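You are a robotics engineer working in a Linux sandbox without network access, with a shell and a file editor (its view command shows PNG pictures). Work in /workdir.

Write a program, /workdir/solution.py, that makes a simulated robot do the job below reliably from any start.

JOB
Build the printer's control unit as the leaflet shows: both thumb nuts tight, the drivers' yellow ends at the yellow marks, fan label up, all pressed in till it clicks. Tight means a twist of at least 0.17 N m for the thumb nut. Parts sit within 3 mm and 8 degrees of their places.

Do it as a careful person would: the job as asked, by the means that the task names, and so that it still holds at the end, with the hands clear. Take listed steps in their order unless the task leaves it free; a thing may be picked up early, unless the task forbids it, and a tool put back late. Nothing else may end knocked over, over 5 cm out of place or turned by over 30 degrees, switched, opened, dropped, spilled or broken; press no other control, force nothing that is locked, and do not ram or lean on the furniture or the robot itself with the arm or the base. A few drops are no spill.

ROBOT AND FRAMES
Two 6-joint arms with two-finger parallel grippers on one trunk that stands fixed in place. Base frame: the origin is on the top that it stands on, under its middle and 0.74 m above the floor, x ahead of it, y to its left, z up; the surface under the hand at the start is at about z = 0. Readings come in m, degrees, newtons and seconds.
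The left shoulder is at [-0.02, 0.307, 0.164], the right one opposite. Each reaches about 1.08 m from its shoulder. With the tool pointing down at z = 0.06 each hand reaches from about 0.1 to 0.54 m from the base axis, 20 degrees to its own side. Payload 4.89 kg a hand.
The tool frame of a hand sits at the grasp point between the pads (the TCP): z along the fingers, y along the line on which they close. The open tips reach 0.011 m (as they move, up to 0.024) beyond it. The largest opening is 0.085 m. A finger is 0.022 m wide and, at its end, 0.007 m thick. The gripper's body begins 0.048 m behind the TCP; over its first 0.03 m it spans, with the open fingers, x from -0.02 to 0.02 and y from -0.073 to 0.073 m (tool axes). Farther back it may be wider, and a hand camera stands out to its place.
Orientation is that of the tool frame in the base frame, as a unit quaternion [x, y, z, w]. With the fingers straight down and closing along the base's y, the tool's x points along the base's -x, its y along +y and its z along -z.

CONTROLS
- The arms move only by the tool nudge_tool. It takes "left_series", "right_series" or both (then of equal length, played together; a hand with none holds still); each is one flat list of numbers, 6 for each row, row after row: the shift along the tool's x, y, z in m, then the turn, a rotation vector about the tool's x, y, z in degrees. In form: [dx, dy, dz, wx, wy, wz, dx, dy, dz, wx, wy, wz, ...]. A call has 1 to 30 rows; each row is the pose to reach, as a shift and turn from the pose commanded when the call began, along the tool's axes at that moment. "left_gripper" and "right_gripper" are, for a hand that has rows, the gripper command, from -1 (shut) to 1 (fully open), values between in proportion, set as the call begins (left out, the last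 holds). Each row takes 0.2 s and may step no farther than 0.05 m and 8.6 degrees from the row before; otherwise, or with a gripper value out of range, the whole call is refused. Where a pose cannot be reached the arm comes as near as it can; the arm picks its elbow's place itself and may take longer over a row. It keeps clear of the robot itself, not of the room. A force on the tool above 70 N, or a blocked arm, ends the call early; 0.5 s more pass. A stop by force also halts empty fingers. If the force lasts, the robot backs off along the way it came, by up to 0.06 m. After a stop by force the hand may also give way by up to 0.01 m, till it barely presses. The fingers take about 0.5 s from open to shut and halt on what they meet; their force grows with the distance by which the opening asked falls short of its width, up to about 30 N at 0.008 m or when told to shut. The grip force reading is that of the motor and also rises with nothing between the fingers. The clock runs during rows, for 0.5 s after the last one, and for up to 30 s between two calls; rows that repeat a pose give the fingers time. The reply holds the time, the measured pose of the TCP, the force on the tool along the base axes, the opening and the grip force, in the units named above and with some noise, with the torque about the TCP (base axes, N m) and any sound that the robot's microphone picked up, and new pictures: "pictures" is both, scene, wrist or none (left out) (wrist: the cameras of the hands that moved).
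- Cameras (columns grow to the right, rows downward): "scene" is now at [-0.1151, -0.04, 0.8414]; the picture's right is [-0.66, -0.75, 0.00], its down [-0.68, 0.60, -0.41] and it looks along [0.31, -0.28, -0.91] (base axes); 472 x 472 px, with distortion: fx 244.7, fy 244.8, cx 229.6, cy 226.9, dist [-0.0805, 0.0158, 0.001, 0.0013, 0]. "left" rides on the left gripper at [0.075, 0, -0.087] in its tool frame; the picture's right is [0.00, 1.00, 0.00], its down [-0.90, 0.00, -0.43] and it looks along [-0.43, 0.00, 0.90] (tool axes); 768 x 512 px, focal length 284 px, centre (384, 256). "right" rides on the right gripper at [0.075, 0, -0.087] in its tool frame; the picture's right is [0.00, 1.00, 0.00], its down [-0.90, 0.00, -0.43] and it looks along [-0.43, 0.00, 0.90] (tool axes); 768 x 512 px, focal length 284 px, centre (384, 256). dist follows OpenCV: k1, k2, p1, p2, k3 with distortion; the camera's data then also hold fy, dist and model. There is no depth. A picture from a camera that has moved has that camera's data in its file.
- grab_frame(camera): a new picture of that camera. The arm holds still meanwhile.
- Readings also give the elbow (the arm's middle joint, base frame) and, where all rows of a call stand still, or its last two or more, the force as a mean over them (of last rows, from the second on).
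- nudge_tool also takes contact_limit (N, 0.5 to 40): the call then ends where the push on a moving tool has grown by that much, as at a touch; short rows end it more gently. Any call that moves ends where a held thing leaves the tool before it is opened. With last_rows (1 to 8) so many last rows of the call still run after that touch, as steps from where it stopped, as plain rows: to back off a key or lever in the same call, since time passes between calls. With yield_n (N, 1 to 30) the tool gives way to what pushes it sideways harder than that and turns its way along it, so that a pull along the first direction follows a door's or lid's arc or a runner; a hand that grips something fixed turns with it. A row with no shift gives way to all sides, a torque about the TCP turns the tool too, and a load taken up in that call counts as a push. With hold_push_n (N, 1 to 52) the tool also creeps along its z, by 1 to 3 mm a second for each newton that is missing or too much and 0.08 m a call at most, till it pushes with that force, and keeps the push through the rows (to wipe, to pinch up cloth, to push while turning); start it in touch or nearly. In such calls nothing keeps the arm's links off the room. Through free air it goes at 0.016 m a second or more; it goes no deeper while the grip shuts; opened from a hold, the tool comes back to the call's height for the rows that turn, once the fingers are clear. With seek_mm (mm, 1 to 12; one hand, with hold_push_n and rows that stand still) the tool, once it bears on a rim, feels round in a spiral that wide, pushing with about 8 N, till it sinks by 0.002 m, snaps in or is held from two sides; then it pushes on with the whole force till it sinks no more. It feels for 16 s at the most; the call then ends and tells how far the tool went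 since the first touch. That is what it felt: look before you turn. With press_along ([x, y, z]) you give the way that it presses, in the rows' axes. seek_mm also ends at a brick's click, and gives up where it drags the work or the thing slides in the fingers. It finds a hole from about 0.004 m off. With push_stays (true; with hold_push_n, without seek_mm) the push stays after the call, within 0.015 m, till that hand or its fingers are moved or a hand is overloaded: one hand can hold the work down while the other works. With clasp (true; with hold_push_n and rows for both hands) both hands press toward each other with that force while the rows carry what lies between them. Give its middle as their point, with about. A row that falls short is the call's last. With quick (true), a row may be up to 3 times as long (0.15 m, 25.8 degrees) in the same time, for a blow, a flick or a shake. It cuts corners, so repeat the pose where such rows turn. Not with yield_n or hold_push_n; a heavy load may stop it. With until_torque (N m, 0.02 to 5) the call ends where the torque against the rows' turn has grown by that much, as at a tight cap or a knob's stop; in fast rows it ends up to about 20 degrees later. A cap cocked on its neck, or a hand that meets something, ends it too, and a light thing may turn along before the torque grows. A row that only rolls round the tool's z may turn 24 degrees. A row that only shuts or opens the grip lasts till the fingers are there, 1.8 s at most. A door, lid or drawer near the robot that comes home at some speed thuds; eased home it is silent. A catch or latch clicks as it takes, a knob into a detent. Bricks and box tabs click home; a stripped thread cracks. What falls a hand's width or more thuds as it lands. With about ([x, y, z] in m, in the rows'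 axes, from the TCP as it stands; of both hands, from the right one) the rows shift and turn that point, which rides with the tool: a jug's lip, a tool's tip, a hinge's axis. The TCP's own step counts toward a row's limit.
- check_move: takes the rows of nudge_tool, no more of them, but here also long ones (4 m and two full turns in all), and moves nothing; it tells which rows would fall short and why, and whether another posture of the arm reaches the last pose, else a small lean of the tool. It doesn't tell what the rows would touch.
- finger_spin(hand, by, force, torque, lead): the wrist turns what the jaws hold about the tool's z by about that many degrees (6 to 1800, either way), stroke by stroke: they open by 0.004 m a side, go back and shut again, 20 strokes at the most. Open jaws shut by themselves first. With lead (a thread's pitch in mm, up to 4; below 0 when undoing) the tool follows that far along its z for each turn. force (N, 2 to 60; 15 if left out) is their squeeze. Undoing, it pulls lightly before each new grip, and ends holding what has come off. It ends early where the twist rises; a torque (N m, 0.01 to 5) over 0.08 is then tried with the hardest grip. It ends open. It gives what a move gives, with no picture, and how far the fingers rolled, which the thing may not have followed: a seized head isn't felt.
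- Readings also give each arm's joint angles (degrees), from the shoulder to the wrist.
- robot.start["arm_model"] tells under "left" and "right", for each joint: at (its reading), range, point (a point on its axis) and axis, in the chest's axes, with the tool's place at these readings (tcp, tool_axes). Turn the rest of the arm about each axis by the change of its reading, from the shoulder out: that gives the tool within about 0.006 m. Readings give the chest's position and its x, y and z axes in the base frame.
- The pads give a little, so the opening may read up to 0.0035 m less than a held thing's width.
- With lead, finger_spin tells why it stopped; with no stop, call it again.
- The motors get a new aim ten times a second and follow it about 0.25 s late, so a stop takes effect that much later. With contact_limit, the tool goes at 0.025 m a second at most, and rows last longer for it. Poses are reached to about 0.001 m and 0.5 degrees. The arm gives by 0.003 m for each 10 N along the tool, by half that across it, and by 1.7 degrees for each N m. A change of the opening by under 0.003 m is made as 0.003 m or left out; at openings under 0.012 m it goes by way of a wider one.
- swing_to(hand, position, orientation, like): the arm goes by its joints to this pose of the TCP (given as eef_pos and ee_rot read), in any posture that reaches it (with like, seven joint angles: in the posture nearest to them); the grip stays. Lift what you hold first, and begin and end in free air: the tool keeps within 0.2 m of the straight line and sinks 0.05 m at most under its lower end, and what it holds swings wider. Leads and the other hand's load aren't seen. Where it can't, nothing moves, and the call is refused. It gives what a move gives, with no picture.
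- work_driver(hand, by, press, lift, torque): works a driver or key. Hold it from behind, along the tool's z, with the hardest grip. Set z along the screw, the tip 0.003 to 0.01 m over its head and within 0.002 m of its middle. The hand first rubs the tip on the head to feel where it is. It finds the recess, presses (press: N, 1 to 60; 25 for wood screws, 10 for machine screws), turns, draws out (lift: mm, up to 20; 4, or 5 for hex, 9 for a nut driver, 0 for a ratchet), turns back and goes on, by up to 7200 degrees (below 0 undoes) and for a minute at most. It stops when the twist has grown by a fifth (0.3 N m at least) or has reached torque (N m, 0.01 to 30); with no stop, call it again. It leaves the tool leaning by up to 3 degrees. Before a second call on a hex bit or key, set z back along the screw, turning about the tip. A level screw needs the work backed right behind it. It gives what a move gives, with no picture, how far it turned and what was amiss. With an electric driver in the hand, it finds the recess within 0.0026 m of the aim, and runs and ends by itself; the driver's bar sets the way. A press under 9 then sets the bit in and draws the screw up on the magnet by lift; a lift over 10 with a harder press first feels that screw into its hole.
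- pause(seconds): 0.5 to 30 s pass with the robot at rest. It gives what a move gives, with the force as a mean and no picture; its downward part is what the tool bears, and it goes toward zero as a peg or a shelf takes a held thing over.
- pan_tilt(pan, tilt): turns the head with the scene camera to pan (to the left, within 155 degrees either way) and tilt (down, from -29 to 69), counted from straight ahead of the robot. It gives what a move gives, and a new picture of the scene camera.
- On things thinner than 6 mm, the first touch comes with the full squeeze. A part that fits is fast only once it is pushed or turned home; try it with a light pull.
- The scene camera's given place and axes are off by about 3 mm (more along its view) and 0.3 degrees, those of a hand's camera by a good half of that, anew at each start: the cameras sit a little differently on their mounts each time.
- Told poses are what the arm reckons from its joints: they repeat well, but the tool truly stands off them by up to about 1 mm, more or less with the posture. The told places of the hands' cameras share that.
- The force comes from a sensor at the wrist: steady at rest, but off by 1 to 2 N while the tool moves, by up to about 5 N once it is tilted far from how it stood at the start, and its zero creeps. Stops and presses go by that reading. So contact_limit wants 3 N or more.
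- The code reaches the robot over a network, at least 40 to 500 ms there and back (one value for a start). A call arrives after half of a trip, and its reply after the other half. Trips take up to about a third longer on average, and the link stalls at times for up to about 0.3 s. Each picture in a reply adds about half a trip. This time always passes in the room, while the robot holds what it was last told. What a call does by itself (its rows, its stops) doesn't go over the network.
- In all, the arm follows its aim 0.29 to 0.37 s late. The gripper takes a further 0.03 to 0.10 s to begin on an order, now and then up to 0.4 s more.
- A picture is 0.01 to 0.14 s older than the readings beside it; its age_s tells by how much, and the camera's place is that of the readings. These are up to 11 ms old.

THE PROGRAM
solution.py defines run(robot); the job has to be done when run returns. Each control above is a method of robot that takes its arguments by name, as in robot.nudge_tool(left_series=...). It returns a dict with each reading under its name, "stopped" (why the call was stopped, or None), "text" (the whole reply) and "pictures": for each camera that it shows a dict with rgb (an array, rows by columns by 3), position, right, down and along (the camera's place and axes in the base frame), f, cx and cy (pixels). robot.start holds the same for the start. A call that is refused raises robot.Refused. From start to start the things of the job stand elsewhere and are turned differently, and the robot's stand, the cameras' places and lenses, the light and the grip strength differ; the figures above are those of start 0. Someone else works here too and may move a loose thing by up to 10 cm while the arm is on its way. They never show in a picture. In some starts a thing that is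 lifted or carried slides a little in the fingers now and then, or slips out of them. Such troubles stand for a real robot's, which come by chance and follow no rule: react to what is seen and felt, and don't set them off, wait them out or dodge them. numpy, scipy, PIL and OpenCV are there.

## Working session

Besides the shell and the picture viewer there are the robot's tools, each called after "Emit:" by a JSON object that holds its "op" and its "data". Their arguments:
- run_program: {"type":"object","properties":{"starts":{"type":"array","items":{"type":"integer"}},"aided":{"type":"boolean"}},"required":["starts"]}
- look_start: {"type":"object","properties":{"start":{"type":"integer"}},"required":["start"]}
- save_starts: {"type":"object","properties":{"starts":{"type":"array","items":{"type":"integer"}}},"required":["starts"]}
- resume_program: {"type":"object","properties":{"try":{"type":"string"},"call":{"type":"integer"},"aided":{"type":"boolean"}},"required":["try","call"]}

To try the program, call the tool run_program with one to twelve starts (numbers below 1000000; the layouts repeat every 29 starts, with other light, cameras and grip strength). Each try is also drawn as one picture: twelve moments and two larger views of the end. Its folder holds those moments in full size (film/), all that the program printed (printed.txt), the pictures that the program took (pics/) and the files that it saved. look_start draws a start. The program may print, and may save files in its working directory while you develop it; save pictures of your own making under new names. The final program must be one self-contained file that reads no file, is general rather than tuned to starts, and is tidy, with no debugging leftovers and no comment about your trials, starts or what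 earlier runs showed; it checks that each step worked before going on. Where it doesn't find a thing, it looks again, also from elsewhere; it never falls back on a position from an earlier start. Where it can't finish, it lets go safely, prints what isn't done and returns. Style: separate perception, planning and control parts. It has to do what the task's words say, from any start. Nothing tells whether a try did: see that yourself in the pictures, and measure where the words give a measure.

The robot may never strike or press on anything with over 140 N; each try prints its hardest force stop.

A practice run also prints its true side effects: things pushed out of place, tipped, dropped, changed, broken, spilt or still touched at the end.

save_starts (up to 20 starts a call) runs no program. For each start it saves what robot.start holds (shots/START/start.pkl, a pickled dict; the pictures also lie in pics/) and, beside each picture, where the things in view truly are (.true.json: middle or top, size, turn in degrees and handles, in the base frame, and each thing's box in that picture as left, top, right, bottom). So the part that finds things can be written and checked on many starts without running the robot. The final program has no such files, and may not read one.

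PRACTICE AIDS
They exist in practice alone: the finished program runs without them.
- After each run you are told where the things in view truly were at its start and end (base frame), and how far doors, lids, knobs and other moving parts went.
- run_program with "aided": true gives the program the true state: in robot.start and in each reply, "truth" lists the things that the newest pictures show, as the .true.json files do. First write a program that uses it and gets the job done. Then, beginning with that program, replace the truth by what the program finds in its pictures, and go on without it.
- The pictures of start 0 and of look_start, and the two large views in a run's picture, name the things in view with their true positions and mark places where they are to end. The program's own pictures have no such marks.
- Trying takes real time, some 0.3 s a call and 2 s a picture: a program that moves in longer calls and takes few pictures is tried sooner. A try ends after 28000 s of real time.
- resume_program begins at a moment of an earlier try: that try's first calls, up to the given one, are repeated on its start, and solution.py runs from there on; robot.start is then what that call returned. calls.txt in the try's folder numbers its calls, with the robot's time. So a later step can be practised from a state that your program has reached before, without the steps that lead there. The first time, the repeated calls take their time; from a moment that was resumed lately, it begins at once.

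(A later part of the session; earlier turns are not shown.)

```bash
cd /workdir; cat src/50_planning.py
```

```text
# =============================================================================
# Planning: free space, grasps, transfers and routes
# =============================================================================

class Terrain:
    """How high the things on the table stand, as maps that are grown by various radii."""
    FINE, STEP, LINK_BALL = MAP_CELL / 4, 0.1 * MM, ((6, 60), (10, 55), (13, 45), (15, 30))

    def __init__(self, clutter, things):
        clutter = np.uint16(clutter / self.STEP)
        drawn, tops = np.zeros(np.multiply(clutter.shape, 4), np.uint16), []
        for thing in things:
            for piece in thing.kind.shape.pieces:
                corners = apply(thing.frame, [(x, y, z) for z in (piece.z0, piece.z1) for x, y in piece.outline])
                tops.append((corners[:, 2].max() / self.STEP, (corners[:, :2] - MAP_LOW) / self.FINE - 0.5))
        for top, cells in sorted(tops, key=lambda entry: entry[0]):
            cv2.fillConvexPoly(drawn, cv2.convexHull(np.int32(cells[:, ::-1] * 16)), float(top), shift=4)
        fine = np.maximum(drawn, cv2.resize(clutter, drawn.shape[::-1], interpolation=cv2.INTER_NEAREST))
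        self.coarse = cv2.dilate(fine, np.ones((4, 4)), anchor=(0, 0))[::4, ::4].copy()
        self.maps = {'fingers': (cv2.dilate(fine, disc(1)), self.FINE), 'body': (cv2.dilate(fine, disc(4)), self.FINE),
                     'parts': (cv2.dilate(self.coarse, disc(4)), MAP_CELL),
                     'travel': (np.maximum(cv2.dilate(self.coarse, disc(5)), 40 * MM / self.STEP), MAP_CELL),
                     'links': (np.max([cv2.dilate(self.coarse, disc(cells)) + lift * MM / self.STEP
                                       for cells, lift in self.LINK_BALL], 0), MAP_CELL)}

    def room(self, points, layer):
        """How far the lowest of these points is above a map."""
        heights, cell = self.maps[layer]
        rows, columns = ((points[:, :2] - MAP_LOW) / cell).astype(int).T
        return float(np.min(points[:, 2] - self.STEP * heights.take(rows * heights.shape[1] + columns, mode='clip')))

    def room_at_work(self, tool, gap):
        fingers, body = (apply(tool, points) for points in gripper_points(round(gap / MM)))
        return min(self.room(fingers, 'fingers') - 0.3 * MM, self.room(body, 'body') - 2.5 * MM)

    def has_room_for(self, points):
        """Whether a part with these points would lie on bare table."""
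        return inside_work_area(points).all() and self.room(points * (1, 1, 0), 'parts') > -1 * MM

    def room_in_travel(self, tool, points):
        return self.room(apply(tool, points), 'travel') - 15 * MM

    def lifted(self, tool, points):
        """The pose, raised if these points of the tool are too low for travel."""
        return shifted(tool, UP * max(-self.room_in_travel(tool, points), 0))

    def room_for_links(self, spheres):
        return self.room(np.vstack(spheres[1:3])[:, :3], 'links')

    def free_spots(self, radius, wishes, arm_bases):
        """For each wished point in turn a place near it with bare table all round; they are spread
        out, and not close to the arms' bases."""
        room = ndimage.distance_transform_edt(self.coarse < 1 * MM / self.STEP) * MAP_CELL
        usable = (room > radius) & inside_work_area(MAP_POINTS, 0.05) & (MAP_POINTS[..., 0] > 0.08)
        for base in arm_bases:
            usable &= np.linalg.norm(MAP_POINTS - base[:2], axis=2) > 0.23
        points, bonus, spots = MAP_POINTS[usable], 4 * np.minimum(room[usable], radius + 0.05), []
        for wish in wishes:
            if len(points):
                spots.append(points[np.argmin(np.linalg.norm(points - wish, axis=1) - bonus)])
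                apart = np.linalg.norm(points - spots[-1], axis=1) > 0.085
                points, bonus = points[apart], bonus[apart]
        return spots


SIDE_WALL, WIDE, NARROW, LAST_RESORT = 0.615, 14 * MM, -2 * MM, -9 * MM
CAMERA_POST = np.array([(-0.09, 0, z, 0.063) for z in np.arange(0, 0.9, 0.06)] + [(-0.04, 0, 0.04, 0.04)])


def sphere_room(a, b):
    return np.min(np.linalg.norm(a[:, None, :3] - b[:, :3], axis=2) - a[:, 3:] - b[:, 3])


def robot_room(spheres, other_arm):
    """How far an arm keeps from itself, the camera post, the other arm and the side wall."""
    trunk, outer, arm = spheres[0], np.vstack(spheres[2:]), np.vstack(spheres)
    return min(sphere_room(trunk, outer) + 4 * MM, sphere_room(outer, CAMERA_POST) - 28 * MM,
               sphere_room(arm, np.vstack([CAMERA_POST, other_arm])), SIDE_WALL - np.max(arm[:, 1] + arm[:, 3]))


Grasp = namedtuple('Grasp', 'frame width area rough', defaults=[False])
SIDE_ROOM, RELEASE_ROOM = 4 * MM, 2.5 * MM


def pad_position(kind, handle, approach, floors):
    """Fingertip positions, the best first, at which a pad covers much of a handle, keeps above
    the floors (up, level) and misses the rest of the part; with the area covered."""
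    axis, plane = handle.axis, [1 - handle.axis, 2]
    basis = np.array([approach[plane], (-approach[2], approach[plane[0]])])

    def grid(low, high, steps):
        return np.stack(np.meshgrid(*np.linspace(low, high, steps).T), -1).reshape(-1, 2)

    def covered(points, margin):
        along, across = np.moveaxis(np.float32(points @ basis.T) - np.float32(tips @ basis.T)[:, None], -1, 0)
        along, across = along - margin, np.abs(across) - PAD_WIDTH / 2 - margin
        return (along < 0) & (across < 0) & (along + across < -0.6 * PAD_CORNER)

    low, high = handle.low[plane], handle.high[plane]
    tips = grid(low - 10 * MM, high + 10 * MM, 56)
    for up, level in floors:
        tips = tips[tips @ up[plane] + np.min(pad_outline(0) @ basis @ up[plane]) > level]
    for piece in kind.shape.pieces:
        a, b = np.append(piece.outline.min(0), piece.z0), np.append(piece.outline.max(0), piece.z1)
        if any(a[axis] < end and b[axis] > start for start, end in (
                (handle.low[axis] - 15 * MM, handle.low[axis] - 0.3 * MM),
                (handle.high[axis] + 0.3 * MM, handle.high[axis] + 15 * MM))):
            tips = tips[~covered(grid(a[plane], b[plane], 9), 1 * MM).any(1)]
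    if not len(tips):
        return []
    area = covered(grid(low + (high - low) / 24, high - (high - low) / 24, 12), 0).mean(1) * np.prod(high - low)
    depth, offset = basis @ (tips - (low + high) / 2).T
    ample = min(np.prod(high - low), 3.5e-4)
    order = np.argsort(-1.2 * np.minimum(area / ample, 1) + 8 * depth + 12 * np.abs(offset))
    return [(tips[i], area[i]) for i in order[:150:3] if area[i] > min(30 * MM ** 2, 0.2 * ample)]


def pierces(shape, points):
    """Whether any of the points lies in or next to one of a shape's pieces."""
    low = np.array([(*piece.outline.min(0), piece.z0) for piece in shape.pieces]) - 2 * MM
    high = np.array([(*piece.outline.max(0), piece.z1) for piece in shape.pieces]) + 2 * MM
    near = points[np.all((points > low.min(0)) & (points < high.max(0)), 1)][:, None]
    return bool(np.any(np.all((near > low) & (near < high), 2)))


@functools.cache
def grasps_between(kind, source, target):
    """Grasps that suit a part on two floors, each given as (up in the part's frame, level)."""
    floors = [(np.array(up), level) for up, level in (source, target)]
    found = []
    for handle in kind.handles:
        closing = np.eye(3)[handle.axis]
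        first, second = (up for up, _ in floors)
        swing = np.arctan2(np.cross(first, second) @ closing, first @ second)
        if max(abs(first @ closing), abs(second @ closing)) > 0.05 or abs(swing) > 130 * DEG:
            continue
        tilts = (np.array([0, 20, -20, 35, -35]) * DEG if abs(swing) < 10 * DEG
                 else swing - np.sign(swing) * np.array([28, 35, 42, 49, 56]) * DEG)
        width = handle.high[handle.axis] - handle.low[handle.axis]
        body = gripper_points(round((width + 2 * SIDE_ROOM) / MM))[1]
        for tilt in tilts:
            approach = -turn(handle.axis, tilt) @ first
            positions = pad_position(kind, handle, approach, floors)
            for flip in (1, -1):
                for position, area in positions:
                    tip = (handle.low + handle.high) / 2
                    tip[[1 - handle.axis, 2]] = position
                    frame = pose(tip - approach * fingertip_reach(width), axes_from(approach, flip * closing))
                    points = apply(frame, body)
                    if all(np.min(points @ up) > level + 2 * MM for up, level in floors) and not pierces(kind.shape, points):
                        found.append(Grasp(frame, width, area))
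                        break
    if kind is NUT and found and floors[0][0][2] > 0.99:
        found = [grasp._replace(frame=twin @ grasp.frame) for grasp in found for twin in kind.twins[:6]]
    return found


def rough_grasps(thing, terrain):
    """Pinches from all sides, as deep as the terrain allows, for a part whose handles are out of reach."""
    middle = apply(thing.frame, thing.kind.shape.mass_centre)
    points = apply(thing.frame, edge_points(thing.kind.shape, 2 * MM))
    found = []
    for heading, tilt in itertools.product(np.arange(24) * 15 * DEG, np.array([0, 18, -18, 35, -35, 50, -50]) * DEG):
        tool = hand_pose(middle, heading, tilt)
        across = apply(inverse(tool), points)[:, 1]
        width, reach = np.ptp(across), fingertip_reach(min(np.ptp(across), FULL_GAP))
        if width > FULL_GAP - 2 * SIDE_ROOM:
            continue
        tool = tool @ pose((0, across.min() + width / 2, 5 * MM - reach))
        jaws = [(x, y, reach) for x in (-9 * MM, 0, 9 * MM) for y in np.linspace(-width / 2, width / 2, 12)]
        room = min(terrain.room_at_work(tool, width + 2 * SIDE_ROOM), terrain.room(apply(tool, jaws), 'fingers'))
        tool = shifted(tool, UP * max(1 * MM - room, 0))
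        local = apply(inverse(tool), points)
        pinched = local[(np.abs(local[:, 0]) < PAD_WIDTH / 2) & (local[:, 2] < reach)]
        area = cv2.contourArea(cv2.convexHull(np.float32(pinched[:, ::2] / MM))) * MM ** 2 if len(pinched) > 2 else 0
        if area > 25 * MM ** 2:
            askew = 1 - np.abs(tool[:3, 1] @ thing.frame[:3, :3]).max()
            found.append((3 * askew + 60 * MM ** 2 / area + 0.3 * abs(tilt),
                          Grasp(inverse(thing.frame) @ tool, width, area, True)))
    return [grasp for _, grasp in sorted(found, key=lambda entry: entry[0])]


def table_floor(kind, frame):
    """The floor that the table makes under a part, raised by a little room for the fingers."""
    up = kind.rest_of(frame)[2, :3]
    heights = kind.shape.vertices @ up
    return tuple(np.round(up, 4)), round(heights.min() + min(0.14 * np.ptp(heights), 1.5 * MM), 5)


def lean_of(tool):
    return np.arccos(np.clip(-tool[2, 2], -1, 1))


def backed_off(tool, kind):
    """The pose from which open fingers slide onto a part."""
    return tool @ pose((0, 0, -np.clip(kind.shape.radius, 30 * MM, 75 * MM)))


def lookout(tool, terrain):
    """A pose behind a grasp from which the hand camera looks down on the part."""
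    if tool[2, 0] < 0:
        tool = pose(tool[:3, 3], axes_from(-UP, tool[:3, 1]))
    return terrain.lifted(tool @ pose((0, 0, -40 * MM)), hand_points(FULL_GAP))


def allowed_shortfall(kind):
    """How far above its seat a part may be let go, to be pressed home from the top."""
    return 0 if kind in (BOARD, NUT) else kind.fit.travel - 3.5 * MM


class Transfer(namedtuple('Transfer', 'arm grasp target final cost')):
    @property
    def key(self):
        return self.arm.name, self.grasp.frame.round(2).tobytes(), self.final


class TransferPlanner:
    """Finds the next pick and place that brings a part nearer to one of some seats. A part that can't
    go there at once is set down in between: turned, stood up, or where the other arm reaches it."""
    HEADINGS = np.arange(12) * 30 * DEG

    def __init__(self, arms, scene, thing, seats, margin):
        self.arms, self.thing, self.kind, self.seats, self.margin = arms, thing, thing.kind, seats, margin
        self.terrain, self.whole_terrain = scene.terrain(without=thing), scene.terrain()
        self.outline, self.known = edge_points(self.kind.shape, 12 * MM), {}
        self.rests = {table_floor(self.kind, rest @ twin): rest @ twin
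                      for rest in self.kind.firm_rests for twin in self.kind.twins[::-1]}
        radius = min(self.kind.shape.radius, 55 * MM) + 15 * MM
        on_the_way, between_arms = (2 * thing.centre[:2] + seats[0][:2, 3]) / 3, (0.33, 0)
        self.spots = self.terrain.free_spots(radius, [on_the_way, on_the_way, between_arms] * 5, scene.arm_bases)

    def room(self, arm, tool, gap):
        """The room under an arm that works at this pose; -inf where it can't get there from above."""
        key = arm.name, tool.round(5).tobytes(), gap
            self.known[key] = -np.inf
            low, high = (arm.chain.solve(shifted(tool, UP * lift), 6 * DEG) for lift in (0, 70 * MM))
            if low is not None and high is not None and np.abs(high - low).max() < 45 * DEG:
                room, spheres = self.terrain.room_at_work(tool, gap), arm.chain.spheres(low)
                if (room > -self.kind.fit.travel and self.terrain.room_for_links(spheres) > 0
                        and all(robot_room(s, arm.other.parked) > self.margin for s in (spheres, arm.chain.spheres(high)))):
                    self.known[key] = room

    def can_pick(self, source, arm, grasp):
        return self.room(arm, source @ grasp.frame, grasp.width + 2 * SIDE_ROOM) >= 0

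    def strain(self, grasp, *places):
        """A cost for small contact areas and for leaning."""
        return 25 * MM ** 2 / grasp.area + 0.4 * max(lean_of(place @ grasp.frame) for place in places)

    def seatings(self, floor):
        """Transfers that suit a seat, best with the camera looking down on it, for a part that lies on
        this floor. Only fuses can't stand first."""
        if floor not in self.known:
            fit, found = self.kind.fit, self.known.setdefault(floor, [])
            levels = (fit.floor, fit.top - 6.8 * MM) if floor[0][2] > 0.99 else (fit.floor, 2 * MM) * (self.kind in FUSES)
            grasps = [grasp for level in levels for grasp in grasps_between(self.kind, floor, ((0, 0, 1), level))]
            for grasp, arm, seat, twin in itertools.product(grasps, self.arms, self.seats, self.kind.twins):
                tool = seat @ twin @ grasp.frame
                if tool[2, 0] > -0.4 and (self.kind is not NUT or lean_of(tool) < 2 * DEG):
                    short = max(0, *(-self.room(arm, tool, grasp.width + 2 * room) for room in (0, RELEASE_ROOM)))
                    cost = lean_of(tool) + 4 * max(-tool[2, 0], 0) + 0.3 * (short > 0) + 50 * short
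                    if short <= allowed_shortfall(self.kind):
                        found.append(Transfer(arm, grasp, seat @ twin, True, cost))
        return self.known[floor]

    def into_seat(self, source):
        found = [option._replace(cost=option.cost + self.strain(option.grasp, source, option.target))
                 for option in self.seatings(table_floor(self.kind, source)) if self.can_pick(source, *option[:2])]
        return sorted(found, key=lambda transfer: transfer.cost)

    def fits(self, arm, grasp, target):
        return self.can_pick(target, arm, grasp) and self.terrain.has_room_for(apply(target, self.outline))

    def via_table(self, source, spots, stops):
        """Transfers to the table from which the seat takes at most `stops` more set-downs."""
        options = [(self.strain(grasp, source, rest), arm, grasp, rest)
                   for floor, rest in self.rests.items() if stops or self.seatings(floor)
                   for grasp in grasps_between(self.kind, table_floor(self.kind, source), floor)
                   for arm in self.arms if self.can_pick(source, arm, grasp)]
        for spot in spots:
            found = []
            for (strain, arm, grasp, rest), heading in itertools.product(options, self.HEADINGS):
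                target = flat_pose(*spot, 0, heading) @ rest
                if self.fits(arm, grasp, target):
                    cost = strain + self.cost_to_go(target, stops) + 0.1 * angle_between(source, target)
                    found.append(Transfer(arm, grasp, target, False, cost))
            yield from sorted((t for t in found if np.isfinite(t.cost)), key=lambda transfer: transfer.cost)[:8]

    def cost_to_go(self, source, stops):
        key = source.round(4).tobytes(), stops
            nearby = sorted(self.spots, key=lambda spot: np.linalg.norm(spot - source[:2, 3]))[:1]
            onward = self.via_table(source, nearby, stops - 1) if stops else iter(self.into_seat(source))
            self.known[key] = getattr(next(onward, None), 'cost', np.inf)

    def open_places(self, arm, grasp, pitch=0):
        """Places where a hand can put the part down as it lies now, or pitched by some degrees."""
        rotation = (self.thing.frame @ grasp.frame)[:3, :3] @ turn(1, pitch * DEG) @ grasp.frame[:3, :3].T
        lying = shifted(grounded(self.kind.shape, rotation), UP * MM)
        places = (flat_pose(*spot, 0, heading) @ lying
                  for spot in self.spots for heading in sorted(wrap(self.HEADINGS), key=abs))
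        return (place for place in places if self.fits(arm, grasp, place))

    def into_the_open(self, source):
        """Transfers that only get a part out of a tight place, or tip it out of an awkward pose."""
        for pitch, grasp, arm in itertools.product((0, 60, -60), rough_grasps(self.thing, self.terrain), self.arms):
            if self.can_pick(source, arm, grasp):
                useful = (place for place in self.open_places(arm, grasp, pitch)
                          if any(np.isfinite(self.cost_to_go(self.kind.settled(place), stops)) for stops in (0, 1)))
                for place in itertools.islice(useful, 0, 7, 3):
                    yield Transfer(arm, grasp, place, False, 0)

    def presses(self):
        """(arm, tool) with which the fingertips bear on top of the seated part."""
        fit, seat = self.kind.fit, self.seats[0]
        top = seat[:3, 3] + UP * fit.top
        for tilt, arm, heading in itertools.product((0, 12, -12, 25, -25, 35), self.arms, range(0, 360, 90)):
            tool = hand_pose(top, yaw_of(seat) + heading * DEG, tilt * DEG)
            pad = apply(tool, [(x, 0, z) for z, x in pad_outline(fingertip_reach(fit.spread))])
            tool = shifted(tool, top - pad[pad[:, 2] < pad[:, 2].min() + 0.1 * MM].mean(0))
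            if self.room(arm, tool, fit.spread) >= -1.5 * MM:
                yield arm, tool

    def is_passable(self, transfer):
        """Whether the arm has a way for each leg of a transfer."""
        arm, grasp, terrain = transfer.arm, transfer.grasp, self.whole_terrain
        pick, place = self.thing.frame @ grasp.frame, transfer.target @ grasp.frame
        view, empty = lookout(pick, terrain), hand_points(FULL_GAP)
        legs = ((backed_off(place, self.kind), arm.park_pose, empty), (arm.aim, view, empty),
                (view, backed_off(pick, self.kind), hand_points(grasp.width + 2 * SIDE_ROOM)),
                (pick, place, hand_points(grasp.width, apply(inverse(grasp.frame), self.outline))))
        return all(plan_route(arm.chain, start, goal, terrain, points, arm.other.parked, self.margin)
                   for start, goal, points in legs)

    def next_transfer(self, shunned=()):
        """The transfer that needs the fewest set-downs, other than those with these keys; or None."""
        source = self.thing.frame
        if not any(map(self.seatings, [table_floor(self.kind, source), *self.rests])):
            return None
        transfers = itertools.chain(self.into_seat(source), self.via_table(source, self.spots, 0),
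                                    self.via_table(source, self.spots[:8], 1), self.into_the_open(source))
        return next((option for option in transfers if option.key not in shunned and self.is_passable(option)), None)


def upper_envelope(values):
    """The lowest concave sequence that is nowhere under the values."""
    out = np.array(values, float)
    for i, j in itertools.combinations(range(len(out)), 2):
        out[i:j + 1] = np.maximum(out[i:j + 1], np.linspace(values[i], values[j], j - i + 1))
    return out


def plan_route(chain, start, goal, terrain, points, other_arm, margin):
    """Tool poses from over the start to over the goal, straight or round the arm's base, and
    lifted where they have to be; or None. The points stand for the hand and what it holds."""
    def sweep(first, last, straight):
        count = int(np.max(np.abs(last - first) * (3, 3, 3, 2, 2, 1)) / (9 * DEG)) + 2
        tools = [chain.tool(q) for q in np.linspace(first, last, count)]
        line = np.linspace(tools[0][:3, 3], tools[-1][:3, 3], count)
        return [pose(position, tool[:3, :3]) for position, tool in zip(line, tools)] if straight else tools

    def lift_for(tool):
        q = chain.solve(tool)
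        links = terrain.room_for_links(chain.spheres(q)) - 10 * MM if q is not None else np.inf
        return max(min(margin, 0) - min(terrain.room_in_travel(tool, points), links), 0)

    def lifted(tools):
        lifts = upper_envelope([lift_for(tool) for tool in tools])
        tools = [shifted(tool, UP * lift) for tool, lift in zip(tools, lifts)]
        joints = [chain.solve(tool) for tool in tools]
        if any(q is None for q in joints) or np.abs(np.diff(joints, axis=0)).max() > 30 * DEG:
            return None
        return tools if all(robot_room(chain.spheres(q), other_arm) > margin for q in joints[1:]) else None

    first, last = (chain.solve(shifted(tool, UP * lift_for(tool))) for tool in (start, goal))
    if first is None or last is None:
        return None
    middle = (first + last) / 2
    detours = [np.array([heading, lift * DEG, elbow * DEG, (lift + elbow) * DEG, 90 * DEG, middle[5]])
               for lift, elbow in ((-5, 115), (-15, 110), (5, 95), (-5, 85)) for heading in (middle[0], 0)]
    routes = itertools.chain(
        (sweep(first, last, straight) for straight in (True, False)),
        (sweep(first, detour, straight) + sweep(detour, last, straight)[1:]
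         for detour in detours for straight in (True, False)))
    return next(filter(None, map(lifted, routes)), None)


def hand_points(gap, load=None):
    points = np.vstack(gripper_points(round(gap / MM)))[::3]
    return points if load is None else np.vstack([points, load])


def hand_pose(position, heading, tilt=0.0):
    """The fingers pointing down; at heading 0 the camera is on the robot's side."""
    return pose(position, turn(2, heading) @ np.diag([-1.0, 1, -1]) @ turn(1, tilt))


SURVEY_VIEWS = [(name, hand_pose((x, y, 0.3), heading * DEG, tilt * DEG)) for name, x, y, heading, tilt in (
    ('left', 0.5, 0.0, 0, 0), ('left', 0.2, 0.0, 0, 0), ('left', 0.3, 0.1, -90, 20), ('left', 0.5, 0.2, 45, 20),
    ('right', 0.4, -0.2, 45, 20), ('right', 0.4, -0.5, -45, 20), ('right', 0.4, -0.7, -45, 20),
    ('right', 0.5, -0.8, 45, 20), ('right', 0.3, -0.9, -90, 20))]


def views_of(point, reach, arms, terrain, avoid=None):
    """(arm, tool) from which a camera sees a point from about this far above, the handiest first.
    With `avoid`, the camera keeps away from that position."""
    options = []
    for arm, heading, tilt, slant in itertools.product(arms, np.arange(12) * 30 * DEG, (0, 25, -25), (12, 28)):
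        tool = hand_pose((0, 0, 0), heading, tilt * DEG)
        ray = tool[:3, :3] @ turn(1, -slant * DEG)[:, 2]
        tool = shifted(tool, point - reach * ray - apply(tool, arm.camera.mount[:3, 3]))
        q = arm.chain.solve(tool, 8 * DEG)
        if q is not None and (avoid is None or np.linalg.norm(point - reach * ray - avoid) > 0.4 * reach):
            lift = max(-terrain.room_in_travel(tool, hand_points(FULL_GAP)), 0)
            cost = 2 * np.arccos(-ray[2]) + 0.01 * abs(tilt) + 25 * lift + 0.3 * np.abs(q - arm.joints).max()
            options.append((cost + 0.5 * (not arm.other.is_parked()), arm, shifted(tool, UP * lift)))
    for _, arm, tool in sorted(options, key=lambda option: option[0]):
        q = arm.chain.solve(tool, 8 * DEG)
        if q is not None and terrain.room_for_links(arm.chain.spheres(q)) > 0:
            if robot_room(arm.chain.spheres(q), arm.other.parked) > 20 * MM:
                yield arm, tool
```

```bash
cd /workdir; sed -n 1,400p src/20_models.py | grep -n -i -A14 "def fuse\|def stand\|^STAND\|^HOLDERS\|^FUSES" | head -120; cat dev/rp.py; ls runs | tail -30
```

```text
50:def fuse_pieces(colour):
51-    return (block(colour, 0, 0, 5, 18.8, 6.8, 19) + block(colour + ' lettering', 0, 0, 4, 8, 19, 19.05)
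52-            + block('steel', 0, -4.7, 0.8, 5.3, 0, 6.8) + block('steel', 0, 4.7, 0.8, 5.3, 0, 6.8))
53-
54-
55-def nut_pieces():
56-    return (rod('brass', 0, 0, 11.8, 8.5, 18, 24) + rod('brass collar', 0, 0, 6.1, 0, 8.5)
57-            + rod('black', 0, 0, 3, -0.05, 18.05))
58-
59-
60-def fan_pieces():
61-    pieces = (block('black', 0, 0, 50, 50, 0, 15) + rod('black well', 0, 0, 23.1, 15, 15.05, 24)
62-              + block('black', 0, 0, 46, 2.6, 15, 15.1) + block('black', 0, 0, 2.6, 46, 15, 15.1)
63-              + rod('white', 0, 0, 10.4, 15, 15.2, 24))
64-    for x, y in itertools.product((-20, 20), repeat=2):
--
82:def stand_pieces():
83-    pieces = block('steel', 0, 0, 72, 40, 0, 4.3)
84-    for x in HOLDER_XS:
85-        pieces += socket('steel holder', x, 0, 8.4, 22.5, 4.3, 12, 2.3) + block('black', x, 0, 2.4, 17, 4.3, 9)
86-    return pieces
87-
88-
89-DRIVER_XS, TERMINAL_XS = (-64, -34.5, -5, 24.5, 54), (-46, -17, 12)
90-STUDS, POSTS = ((-78, -43), (78, 43)), ((-78, 16), (78, -43))
91-BOARD_TOP, SOCKET_TOP = 2, 10.2
92-BOARD_ON_CHASSIS = pose(np.array([-50, 0, 13.3]) * MM)
93-
94-
95-def board_pieces():
96-    def slots(x, y, spacing, length):
--
156:def stands_firmly(shape, rest):
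157-    """Whether a shape that rests like this would come back from a lean of 12 degrees."""
158-    points, height = apply(rest, shape.vertices), apply(rest, shape.mass_centre)[2]
159-    feet = cv2.convexHull(np.float32(points[points[:, 2] < 2 * MM, :2] / MM))
160-    return cv2.pointPolygonTest(feet, (0, 0), True) * MM > height * np.tan(12 * DEG)
161-
162-
163-Handle = namedtuple('Handle', 'axis low high')
164-
165-
166-def handles(axes, x, y, width, depth, z0, z1):
167-    """A box (mm) that the fingers may pinch along each of the named axes."""
168-    low, high = np.array([x - width / 2, y - depth / 2, z0]), np.array([x + width / 2, y + depth / 2, z1])
169-    return [Handle('xy'.index(axis), low * MM, high * MM) for axis in axes]
170-
--
225:FUSES = RED_FUSE, BLUE_FUSE = [
226-    Kind(colour + ' fuse', colour, fuse_pieces(colour), handles('xy', 0, 0, 5, 18.8, 6.8, 19),
227-         2, fit(6.8, 4.2, 8, 19)) for colour in ('red', 'blue')]
228-BRIDGE = Kind('fan bridge', 'orange', bridge_pieces(),
229-              handles('x', 0, 0, 52, 24, 42, 54) + handles('y', 0, -62, 52, 4, 8.3, 42)
230-              + handles('y', 0, 62, 52, 4, 8.3, 42), 2, fit(8.3, 4.8, 12, 54, 34))
231-FAN = Kind('fan', 'black', fan_pieces(), handles('xy', 0, 0, 50, 50, 0, 15), 4, fit(10, 6, 3, 15, 42))
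232:STAND = Kind('fuse stand', 'steel', stand_pieces(), symmetry=2)
233:HOLDERS = [pose(np.array([x, 0, 5.2]) * MM) for x in HOLDER_XS]
234-
235-
236-class Step:
237-    """A part and its seat on the chassis, given in the frame of the seated board (mm)."""
238-
239-    def __init__(self, kind, x, y, z):
240-        self.kind, self.seat = kind, BOARD_ON_CHASSIS @ pose(np.array([x, y, z]) * MM)
241-
242-
243-LEAFLET = ([Step(BOARD, 0, 0, 0)] + [Step(NUT, x, y, BOARD_TOP) for x, y in STUDS]
244-           + [Step(DRIVER, x, 31, SOCKET_TOP - 5.9) for x in DRIVER_XS]
245-           + [Step(RADIO, 52, -2, SOCKET_TOP - 5.9), Step(RELAY, -52, -2, SOCKET_TOP - 5.9)]
246-           + [Step(TERMINAL, x, -36, SOCKET_TOP - 7) for x in TERMINAL_XS]
247-           + [Step(RED_FUSE, 39, -34, SOCKET_TOP - 6.8), Step(BLUE_FUSE, 62, -34, SOCKET_TOP - 6.8)]
# replay of the pictures of a run
exec(open('/workdir/dev/lib.py').read())
KINDS['fuse stand']=STAND
def metas(run):
    out=[]
    with open(f'/workdir/runs/{run}/meta.pkl','rb') as f:
        while True:
            try: out.append(pickle.load(f))
            except EOFError: break
    hand={m['n']:m['hand'] for m in out if m['tag']=='pic'}; pm={m['n']:m for m in out if m['tag']=='pic'}
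    files=sorted((f[:-5] for f in glob.glob(f'/workdir/runs/{run}/pics/*.json') if not f.split('/')[-1].startswith('000')),key=lambda f:int(f.split('/')[-1].split('_')[0])); base={}; i=0
    for m in out:
        if m['tag']=='pic' and m['n'] not in base:
            j=i
            while j<len(files) and np.linalg.norm(np.array(json.load(open(files[j]+'.json'))['position'])-m['eye'][:3,3])>0.009: j+=1
            if j<len(files): base[m['n']]=files[j]; i=j+1
    for m in out: m['run']=run; m['hand']=hand.get(m['n']); m['file']=base.get(m['n'])
    out=[m for m in out if m['file']]
    if int(run[:3])<=18:
        mount={}
        for h in ('left','right'):
            m=next(m for m in out if m['tag']=='pic' and m['hand']==h); p=pic(m); mount[h]=HandCamera(p,m['tool'],m['gap']).mount
        for m in out: m['eye']=pm[m['n']]['tool']@mount[m['hand']]; m['gap']=pm[m['n']]['gap']
    else:
        for m in out: m['gap']=pm[m['n']]['gap']
    return out
class _B: pass
def pic(m):
    base=m['file']
    d=json.load(open(base+'.json')); rgb=cv2.imread(base+'.png')[...,::-1].copy()
    p=Picture(rgb,m['eye'],d['f'],np.array((d['cx'],d['cy']))-0.5,cv2.imdecode(np.frombuffer(m['usable'],np.uint8),0)>0)
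    p.balance=_B(); p.balance.cast=m['cast']; return p
def sheet(ims,n,name='a'):
    ims=list(ims)
    while len(ims)%n: ims.append(np.zeros_like(ims[0]))
    cv2.imwrite(f'/workdir/v/{name}.png',np.vstack([np.hstack(ims[i:i+n]) for i in range(0,len(ims),n)])[...,::-1])
def rel(a,b):
    d=inverse(a)@b; return f'{np.round(d[:3,3]*1e3,1)} {np.round(Rotation.from_matrix(d[:3,:3]).as_rotvec(degrees=True),1)}'
RUNS=lambda n: sorted(os.path.basename(r) for r in glob.glob(f'/workdir/runs/{n}_start*'))
013_start28
015_start116
015_start117
015_start118
015_start119
015_start121
015_start122
015_start123
015_start125
016_start4
017_start4
018_start120
018_start129
018_start130
018_start131
018_start132
018_start133
018_start134
018_start136
018_start137
018_start138
019_start145
019_start146
019_start148
019_start150
019_start151
019_start152
020_start150
021_start19
022_start19
```

```bash
cd /workdir; for s in 145 146 148 150 151 152; do echo == $s; grep -n -i "fuse" runs/019_start$s/log.txt | cut -c1-230 | head -24; done
```

```text
== 145
3:[12 48s] survey [ 0.3103 -0.4893  0.    ] -90 ['board', 'fan bridge', 'fuse stand'] 47s
9:[29 116s] survey [ 0.31  -0.489  0.   ] -90 ['fan bridge', 'fuse stand'] 43s
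46:[147 411s] survey [ 0.3099 -0.4891  0.    ] -90 ['fan bridge', 'fuse stand'] 37s
91:[337 830s] survey [ 0.3097 -0.4868  0.    ] -90 ['fan bridge', 'fuse stand'] 36s
139:[468 1121s] ===== red fuse wall 1190 cpu 109 mem 173
140:[469 1124s] examine red fu L0.95 A-0.13 B1.00 NO [ 0.4295 -0.4741  0.0025] [1. 0. 0.] [ 0.  -0.6 -0. ] [1.2 0.  0. ] [('blade fuse', [1.5, 0.1, 0.5], 90)]
141:[470 1128s] examine red fu L0.90 A0.30 B1.00 OK [ 0.4297 -0.4741  0.0025] [1. 0. 0.] [ 0.  -0.5  0.2] [1.2 0.  0. ] [('blade fuse', [1.3, 0.1, 0.5], 90)]
142:[470 1128s] plan red fuse right table  lean 0 0 w 18.8 area 51 [ 0.43   -0.4904] 0.3s
143:[473 1141s] see red fu L0.85 A0.66 B1.00 OK [ 0.4306 -0.474   0.0025] [1. 0. 0.] [ 0.  -0.2  0.9] [-0.5 -0.  -0. ] [('blade fuse', [0.4, 0.0, 0.5], 90)]
145:[478 1151s] inhand red fuse  0.91 [-0.1 -0.2  0. ] [-0.  0.  0.]
146:[480 1157s] let_go red fuse foot z 0.1 F [0.5 0.5 0.8]
147:[482 1160s] plan red fuse right final  lean 41 49 w 18.8 area 22 [ 0.4019 -0.2395] 0.3s
148:[484 1163s] see red fu L0.95 A-0.13 B1.00 NO [ 0.4302 -0.4815  0.0025] [ 1. -0.  0.] [ 0.   0.1 -0.6] [-0.7  0.  -0. ] [('blade fuse', [-0.2, 0.5, 0.5], 90)]
149:[485 1165s] examine red fu L0.88 A0.71 B1.00 OK [ 0.4301 -0.4816  0.0025] [1. 0. 0.] [ 0.  -0.1 -0.7] [-0.8 -0.  -0. ] [('blade fuse', [-0.1, 0.6, 0.5], 90)]
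151:[491 1179s] inhand red fuse  0.68 [ 7.1 -0.2  5.9] [ 0. -0.  0.]
152:[491 1179s] refit fuse stand True 0.77 [ 1.  -1.5  4.1] [ 0.  0. -0.] z 0.0 0.1s
153:[492 1182s] inhand red fuse  0.83 [ 5.8 -0.   4.4] [0. 0. 0.]
154:[492 1182s] refit fuse stand False 0.08 [0. 0. 0.] [0. 0. 0.] z 0.0 0.5s
155:[492 1182s] TROUBLE the fuse stand is not where it was ['carry_out', 'move_on', 'insert']
156:[494 1189s] inhand red fuse  0.75 [-0.4  0.1 -0.1] [ 0.  -0.9  0. ]
157:[496 1194s] let_go red fuse foot z 0.1 F [ 0.6  2.7 -0.4]
159:[513 1248s] survey [ 0.3102 -0.4866  0.    ] -90 ['fan bridge', 'fuse stand'] 38s
160:[514 1251s] examine red fu L0.67 A0.77 B1.00 OK [ 0.4304 -0.4809  0.0025] [1. 0. 0.] [0.  0.6 0.8] [-1.1  0.  -0. ] [('blade fuse', [-0.4, -0.1, 0.5], 90)]
161:[514 1251s] plan red fuse right final  lean 48 42 w 18.8 area 25 [ 0.4022 -0.2396] 0.3s
== 146
3:[12 50s] survey [ 0.2692 -0.0822  0.    ] 83 ['board', 'fan bridge', 'fuse stand'] 46s
44:[139 364s] survey [ 0.2703 -0.0795  0.    ] 83 ['fan bridge', 'fuse stand'] 44s
90:[290 722s] survey [ 0.2702 -0.0819  0.    ] 83 ['fan bridge', 'fuse stand'] 45s
130:[404 971s] ===== red fuse wall 1016 cpu 81 mem 167
131:[405 975s] examine red fu L0.88 A0.80 B1.00 OK [0.3169 0.2239 0.0025] [1. 0. 0.] [0.  0.1 0.5] [ 0.7 -0.   0. ] [('blade fuse', [0.1, 0.1, 0.5], 90)]
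132:[405 975s] plan red fuse left table  lean 0 0 w 18.8 area 51 [0.3248 0.2482] 0.3s
133:[406 979s] see red fu L0.89 A0.62 B1.00 OK [0.3172 0.2234 0.0025] [1. 0. 0.] [ 0.  -0.2 -0.4] [0.2 0.  0. ] [('blade fuse', [-0.2, 0.6, 0.5], 90)]
135:[411 990s] inhand red fuse  0.64 [-0.1  0.1  0.1] [-0.  0.  0.]
136:[413 995s] let_go red fuse foot z 0.0 F [-0.9  0.4  0.5]
137:[415 998s] plan red fuse right final  lean 48 42 w 18.8 area 25 [0.3533 0.1513] 0.3s
138:[418 1010s] see red fu L0.75 A0.66 B1.00 OK [0.3166 0.2433 0.0025] [ 1. -0.  0.] [ 0.  -0.2  0.1] [ 0.1 -0.   0. ] [('blade fuse', [0.4, -0.3, 0.5], 90)]
140:[423 1023s] inhand red fuse  0.53 [6.  0.  4.5] [-0.  0. -0.]
141:[423 1023s] refit fuse stand True 0.74 [0.3 0.3 1.2] [ 0.   0.  -0.4] z 0.0 0.1s
142:[424 1026s] inhand red fuse  0.76 [ 5.6 -0.   3.9] [ 0. -0. -0.]
143:[424 1026s] refit fuse stand False 0.18 [0. 0. 0.] [0. 0. 0.] z 0.0 0.3s
144:[424 1026s] TROUBLE the fuse stand is not where it was ['carry_out', 'move_on', 'insert']
145:[425 1031s] inhand red fuse  0.75 [-0.2 -0.   0. ] [-0.  0. -0.]
146:[427 1037s] let_go red fuse foot z 0.1 F [ 1.5  0.1 -0.5]
148:[445 1096s] survey [ 0.2703 -0.0832  0.    ] 83 ['fan bridge', 'fuse stand'] 36s
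149:[446 1100s] examine red fu L0.89 A0.80 B1.00 OK [0.3204 0.2478 0.0025] [1. 0. 0.] [ 0.   0.4 -0. ] [0.6 0.  0. ] [('blade fuse', [0.6, 0.2, 0.5], 90)]
150:[446 1100s] plan red fuse right final  lean 48 42 w 18.8 area 25 [0.3527 0.1513] 0.2s
151:[447 1104s] see red fu L0.76 A0.66 B1.00 OK [0.3208 0.2478 0.0025] [1. 0. 0.] [ 0.  -0.1 -0.4] [ 0.4 -0.   0. ] [('blade fuse', [0.2, 0.2, 0.5], 90)]
153:[452 1117s] inhand red fuse  0.54 [ 5.9 -0.   4.5] [-0. -0. -0.]
154:[452 1117s] refit fuse stand True 0.73 [0.5 0.3 1.3] [0.  0.  0.4] z 0.0 0.1s
== 148
3:[12 51s] survey [ 0.3281 -0.1331  0.    ] -91 ['board', 'fan bridge', 'fuse stand'] 45s
22:[48 179s] survey [ 0.3284 -0.1329  0.    ] -92 ['fan bridge', 'fuse stand'] 35s
49:[99 351s] survey [ 0.3286 -0.1326  0.    ] -92 ['fan bridge', 'fuse stand'] 44s
109:[260 733s] ===== red fuse wall 676 cpu 93 mem 169
110:[261 736s] examine red fu L0.89 A0.75 B1.00 OK [0.3528 0.1445 0.0025] [1. 0. 0.] [ 0.  -0.9 -1.2] [-0.3  0.  -0. ] [('blade fuse', [-0.8, -0.5, 0.5], 90)]
111:[261 736s] plan red fuse right final  lean 41 49 w 18.8 area 22 [0.4032 0.0618] 0.4s
112:[264 753s] see red fu L0.92 A0.62 B1.00 OK [0.3531 0.1438 0.0025] [1. 0. 0.] [ 0.  -0.4 -0.6] [-0.2  0.  -0. ] [('blade fuse', [-1.1, 0.2, 0.5], 90)]
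114:[269 766s] inhand red fuse NONE 0.27 [0. 0. 0.] [0. 0. 0.]
115:[269 766s] refit fuse stand True 0.77 [ 0.9  0.6 -1.8] [0.  0.  0.8] z 0.0 0.1s
116:[270 769s] inhand red fuse  0.73 [ 6.2 -0.2  5.5] [-0.  0. -0.]
117:[270 769s] refit fuse stand True 0.48 [ 0.2 -0.9 -0. ] [ 0.   0.  -1.3] z -0.0 0.2s
119:[303 839s] feel red fuse False rim 1.1 probes 29 moved [0.  0.5 1.8] F [-1.8 -0.6  0. ]
120:[303 839s] feed red fuse False short 0.0 calls 32 [0.1 0.3 2.9] [-0.2  0.1 -0.1] tool [ 2.1  0.3 -0. ]
121:[304 839s] inhand red fuse  0.75 [-0.2 -0.   0.1] [-0.  0. -0.]
122:[304 839s] refit fuse stand True 0.57 [-0.5  1.7  0. ] [0.  0.  1.1] z 0.0 0.1s
124:[337 910s] feel red fuse False rim 0.9 probes 29 moved [ 0.4 -0.8  1.7] F [-2.1 -0.7 -0.6]
125:[337 910s] feed red fuse False short 0.0 calls 32 [-0.5 -1.   2.6] [0.3 0.1 0.1] tool [ 2.3 -1.  -0. ]
126:[337 910s] TROUBLE the red fuse does not go in ['carry_out', 'move_on', 'insert']
130:[337 910s] ===== blue fuse wall 827 cpu 99 mem 169
131:[339 917s] examine blue f L0.85 A0.85 B1.00 OK [ 0.4554 -0.2454  0.0025] [1. 0. 0.] [ 0.   0.5 -1.7] [-2.1 -0.  -0. ] [('blade fuse', [-0.4, 0.4, 0.5], 90)]
132:[339 917s] plan blue fuse left table  lean 0 0 w 18.8 area 51 [ 0.4762 -0.2632] 0.4s
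133:[341 929s] see blue f L0.61 A0.71 B1.00 OK [ 0.4552 -0.2449  0.0025] [1. 0. 0.] [ 0.   0.  -0.5] [-0.4 -0.  -0. ] [('blade fuse', [-0.2, -0.1, 0.5], 90)]
135:[346 940s] inhand blue fuse  0.46 [-0.3  0.3 -0. ] [-0.  0. -0.]
136:[348 946s] let_go blue fuse foot z -0.2 F [-0.1 -0.5  0.4]
== 150
3:[12 51s] survey [ 0.2735 -0.095   0.    ] -90 ['board', 'fan bridge', 'fuse stand'] 49s
39:[130 350s] survey [ 0.2737 -0.0941  0.    ] -90 ['fan bridge', 'fuse stand'] 49s
82:[314 777s] survey [ 0.2722 -0.0942  0.    ] -90 ['fan bridge', 'fuse stand'] 33s
122:[432 1047s] ===== red fuse wall 1132 cpu 72 mem 167
123:[433 1049s] examine red fu L0.91 A0.73 B0.98 OK [ 0.1585 -0.0788  0.0025] [1. 0. 0.] [ 0.   0.1 -1.1] [-1.1  0.  -0. ] [('blade fuse', [0.5, 0.8, 0.5], 90)]
124:[433 1049s] plan red fuse left final  lean 41 49 w 18.8 area 22 [0.3542 0.1117] 0.1s
125:[435 1061s] see red fu L0.92 A0.57 B0.98 OK [ 0.1591 -0.0784  0.0025] [1. 0. 0.] [0.  0.1 0.7] [-0.7  0.  -0. ] [('blade fuse', [-0.1, 0.4, 0.5], 90)]
127:[441 1076s] inhand red fuse  0.72 [ 6.6 -0.2  5.5] [ 0. -0. -0.]
128:[441 1076s] refit fuse stand True 0.82 [-1.1  1.2 -0.1] [0. 0. 0.] z 0.0 0.1s
129:[442 1080s] inhand red fuse  0.84 [ 5.4 -0.   4.2] [-0.  0. -0.]
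130:[442 1080s] refit fuse stand False 0.16 [0. 0. 0.] [0. 0. 0.] z 0.0 0.4s
131:[442 1080s] TROUBLE the fuse stand is not where it was ['carry_out', 'move_on', 'insert']
132:[444 1086s] inhand red fuse  0.76 [-0.8  0.   0. ] [-0. -0. -0.]
133:[446 1092s] let_go red fuse foot z 0.6 F [-1.1  0.5 -2.1]
135:[462 1146s] survey [ 0.2728 -0.0938  0.    ] -90 ['fan bridge', 'fuse stand'] 34s
136:[463 1149s] examine red fu L0.84 A0.71 B1.00 OK [ 0.1202 -0.057   0.0025] [1. 0. 0.] [ 0.   0.4 -1.1] [1. 0. 0.] [('blade fuse', [-0.2, -0.0, 0.5], 90)]
137:[463 1149s] plan red fuse left final  lean 41 49 w 18.8 area 22 [0.3539 0.1131] 0.1s
138:[466 1162s] see red fu L0.90 A0.54 B1.00 OK [ 0.1205 -0.0568  0.0025] [1. 0. 0.] [0.  0.1 0.3] [-0.5 -0.  -0. ] [('blade fuse', [-0.5, -0.2, 0.5], 90)]
140:[472 1176s] inhand red fuse  0.74 [ 6.7 -0.3  5.7] [ 0.   0.6 -0. ]
141:[472 1176s] refit fuse stand True 0.74 [0.3 2.6 3.4] [0.  0.  0.3] z 0.0 0.1s
142:[473 1180s] inhand red fuse  0.79 [3.3 0.1 2.6] [ 0. -0.  0.]
143:[473 1180s] refit fuse stand False 0.33 [0. 0. 0.] [0. 0. 0.] z 0.0 0.3s
144:[473 1180s] TROUBLE the fuse stand is not where it was ['carry_out', 'move_on', 'insert']
146:[475 1187s] inhand red fuse  0.75 [-0.7  0.   0.1] [-0.  0. -0.]
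== 151
3:[12 46s] survey [ 0.3231 -0.4445  0.    ] -90 ['board', 'fan bridge', 'fuse stand'] 48s
39:[132 350s] survey [ 0.323  -0.4436  0.    ] -90 ['fan bridge', 'fuse stand'] 51s
71:[237 608s] survey [ 0.3236 -0.4441  0.    ] -90 ['fan bridge', 'fuse stand'] 32s
115:[363 884s] ===== red fuse wall 952 cpu 81 mem 171
116:[364 886s] examine red fu L0.86 A0.73 B1.00 OK [ 0.2796 -0.2486  0.0025] [1. 0. 0.] [ 0.  -1.   0.4] [-0.3  0.  -0. ] [('blade fuse', [0.4, 0.6, 0.5], 90)]
117:[364 886s] plan red fuse left final  lean 48 42 w 18.8 area 25 [ 0.4034 -0.2404] 0.1s
118:[366 896s] see red fu L0.91 A0.55 B1.00 OK [ 0.2794 -0.2488  0.0025] [1. 0. 0.] [ 0.  -0.2 -0.2] [0.1 0.  0. ] [('blade fuse', [0.6, 0.8, 0.5], 90)]
120:[372 910s] inhand red fuse  0.65 [ 5.6 -0.2  4.4] [ 0. -0. -0.]
121:[372 910s] refit fuse stand True 0.71 [1.5 0.  1.1] [0.  0.  0.5] z 0.0 0.1s
122:[373 914s] inhand red fuse  0.69 [ 5.3 -0.   4.3] [ 0. -0. -0.]
123:[373 914s] refit fuse stand False 0.15 [0. 0. 0.] [0. 0. 0.] z 0.0 0.3s
124:[373 914s] TROUBLE the fuse stand is not where it was ['carry_out', 'move_on', 'insert']
125:[375 920s] inhand red fuse  0.61 [-0.3  0.2 -0. ] [-0.  0.  0.]
126:[377 926s] let_go red fuse foot z 0.2 F [-3.1  0.5  1.3]
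128:[393 973s] survey [ 0.3234 -0.4431  0.    ] -90 ['fan bridge', 'fuse stand'] 31s
129:[394 976s] examine red fu L0.62 A0.78 B1.00 OK [ 0.2768 -0.2124  0.0025] [1. 0. 0.] [ 0.  -1.2  1. ] [-0.2 -0.  -0. ] [('blade fuse', [0.2, 0.4, 0.5], 90)]
130:[394 976s] plan red fuse left final  lean 41 49 w 18.8 area 22 [ 0.4035 -0.241 ] 0.1s
131:[396 986s] see red fu L0.92 A0.58 B1.00 OK [ 0.2765 -0.2127  0.0025] [1. 0. 0.] [ 0.  -0.2 -0.3] [-0. -0. -0.] [('blade fuse', [0.5, 0.7, 0.5], 90)]
133:[402 1000s] inhand red fuse  0.65 [ 6.8 -0.1  5.7] [0. 0. 0.]
134:[402 1000s] refit fuse stand True 0.7 [2.5 0.2 1.4] [0.  0.  0.5] z 0.0 0.1s
135:[403 1004s] inhand red fuse  0.65 [2.  0.  2.3] [ 0.  0. -0.]
136:[403 1004s] refit fuse stand True 0.28 [7.3 0.8 0. ] [0.  0.  0.4] z 0.0 0.2s
138:[414 1025s] feel red fuse True rim 2.7 probes 7 moved [ 0.9 -0.8 -2.1] F [-4.1  0.1 -0.4]
139:[415 1027s] feed red fuse True short 0.0 calls 11 [-1.2 -0.6  0.2] [-0.2 -0.  -0.3] tool [ 0.9 -0.6  0. ]
== 152
3:[12 48s] survey [ 0.2671 -0.0922  0.    ] -90 ['board', 'fan bridge', 'fuse stand'] 49s
41:[150 366s] survey [ 0.2662 -0.0921  0.    ] -90 ['fan bridge', 'fuse stand'] 44s
89:[345 785s] survey [ 0.2659 -0.0901  0.    ] -90 ['fan bridge', 'fuse stand'] 33s
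133:[470 1041s] ===== red fuse wall 1129 cpu 84 mem 163
134:[471 1044s] examine red fu L0.89 A0.80 B1.00 OK [0.2309 0.2826 0.0025] [1. 0. 0.] [ 0.   0.3 -0.2] [0.6 0.  0. ] [('blade fuse', [0.1, 0.4, 0.5], 90)]
135:[471 1044s] plan red fuse left final  lean 48 42 w 18.8 area 25 [0.3529 0.1108] 0.1s
136:[473 1049s] see red fu L0.67 A0.67 B1.00 OK [0.2311 0.2828 0.0025] [1. 0. 0.] [ 0.  -0.1 -0.3] [-0. -0. -0.] [('blade fuse', [-0.1, 0.2, 0.5], 90)]
138:[478 1060s] inhand red fuse  0.65 [ 5.6 -0.   4.4] [-0. -0. -0.]
139:[478 1060s] refit fuse stand True 0.72 [ 0.2 -0.   0.6] [ 0.   0.  -0.2] z 0.0 0.1s
140:[479 1063s] inhand red fuse  0.73 [ 5.9 -0.   4. ] [0. 0. 0.]
141:[479 1063s] refit fuse stand False 0.16 [0. 0. 0.] [0. 0. 0.] z 0.0 0.3s
142:[479 1063s] TROUBLE the fuse stand is not where it was ['carry_out', 'move_on', 'insert']
143:[480 1068s] inhand red fuse NONE 0.19 [0. 0. 0.] [0. 0. 0.]
144:[482 1073s] let_go red fuse foot z 0.2 F [1.7 0.5 1.5]
146:[498 1121s] survey [ 0.2666 -0.0894  0.    ] -90 ['fan bridge', 'fuse stand'] 35s
147:[499 1125s] examine red fu L0.87 A0.78 B1.00 OK [0.243  0.2802 0.0025] [1. 0. 0.] [ 0.  -1.5  0.7] [-0.5  0.  -0. ] [('blade fuse', [-1.0, 0.8, 0.5], 90)]
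148:[499 1125s] plan red fuse left final  lean 41 49 w 18.8 area 22 [0.352  0.1507] 0.1s
149:[502 1137s] see red fu L0.67 A0.68 B1.00 OK [0.2425 0.2815 0.0025] [1. 0. 0.] [ 0.   0.8 -1.2] [0.2 0.  0. ] [('blade fuse', [-0.5, -0.5, 0.5], 90)]
151:[502 1137s] plan red fuse left final  lean 34 56 w 18.8 area 24 [0.352  0.1507] 0.1s
152:[503 1139s] see red fu L0.68 A0.66 B1.00 OK [0.2427 0.2815 0.0025] [1. 0. 0.] [ 0.  -0.2 -0.1] [0. 0. 0.] [('blade fuse', [-0.7, -0.5, 0.5], 90)]
154:[509 1152s] inhand red fuse  0.72 [9.4 0.1 7.7] [-0.  21.3 -0. ]
155:[509 1152s] refit fuse stand True 0.86 [-0.1  1.3  1.1] [ 0.   0.  -0.4] z 0.0 0.1s
156:[510 1156s] inhand red fuse  0.75 [8.1 0.5 8.9] [-0. -0.  0.]
157:[510 1156s] refit fuse stand True 0.56 [-0.1 -0.3  0. ] [ 0.   0.  -0.1] z 0.0 0.3s
```

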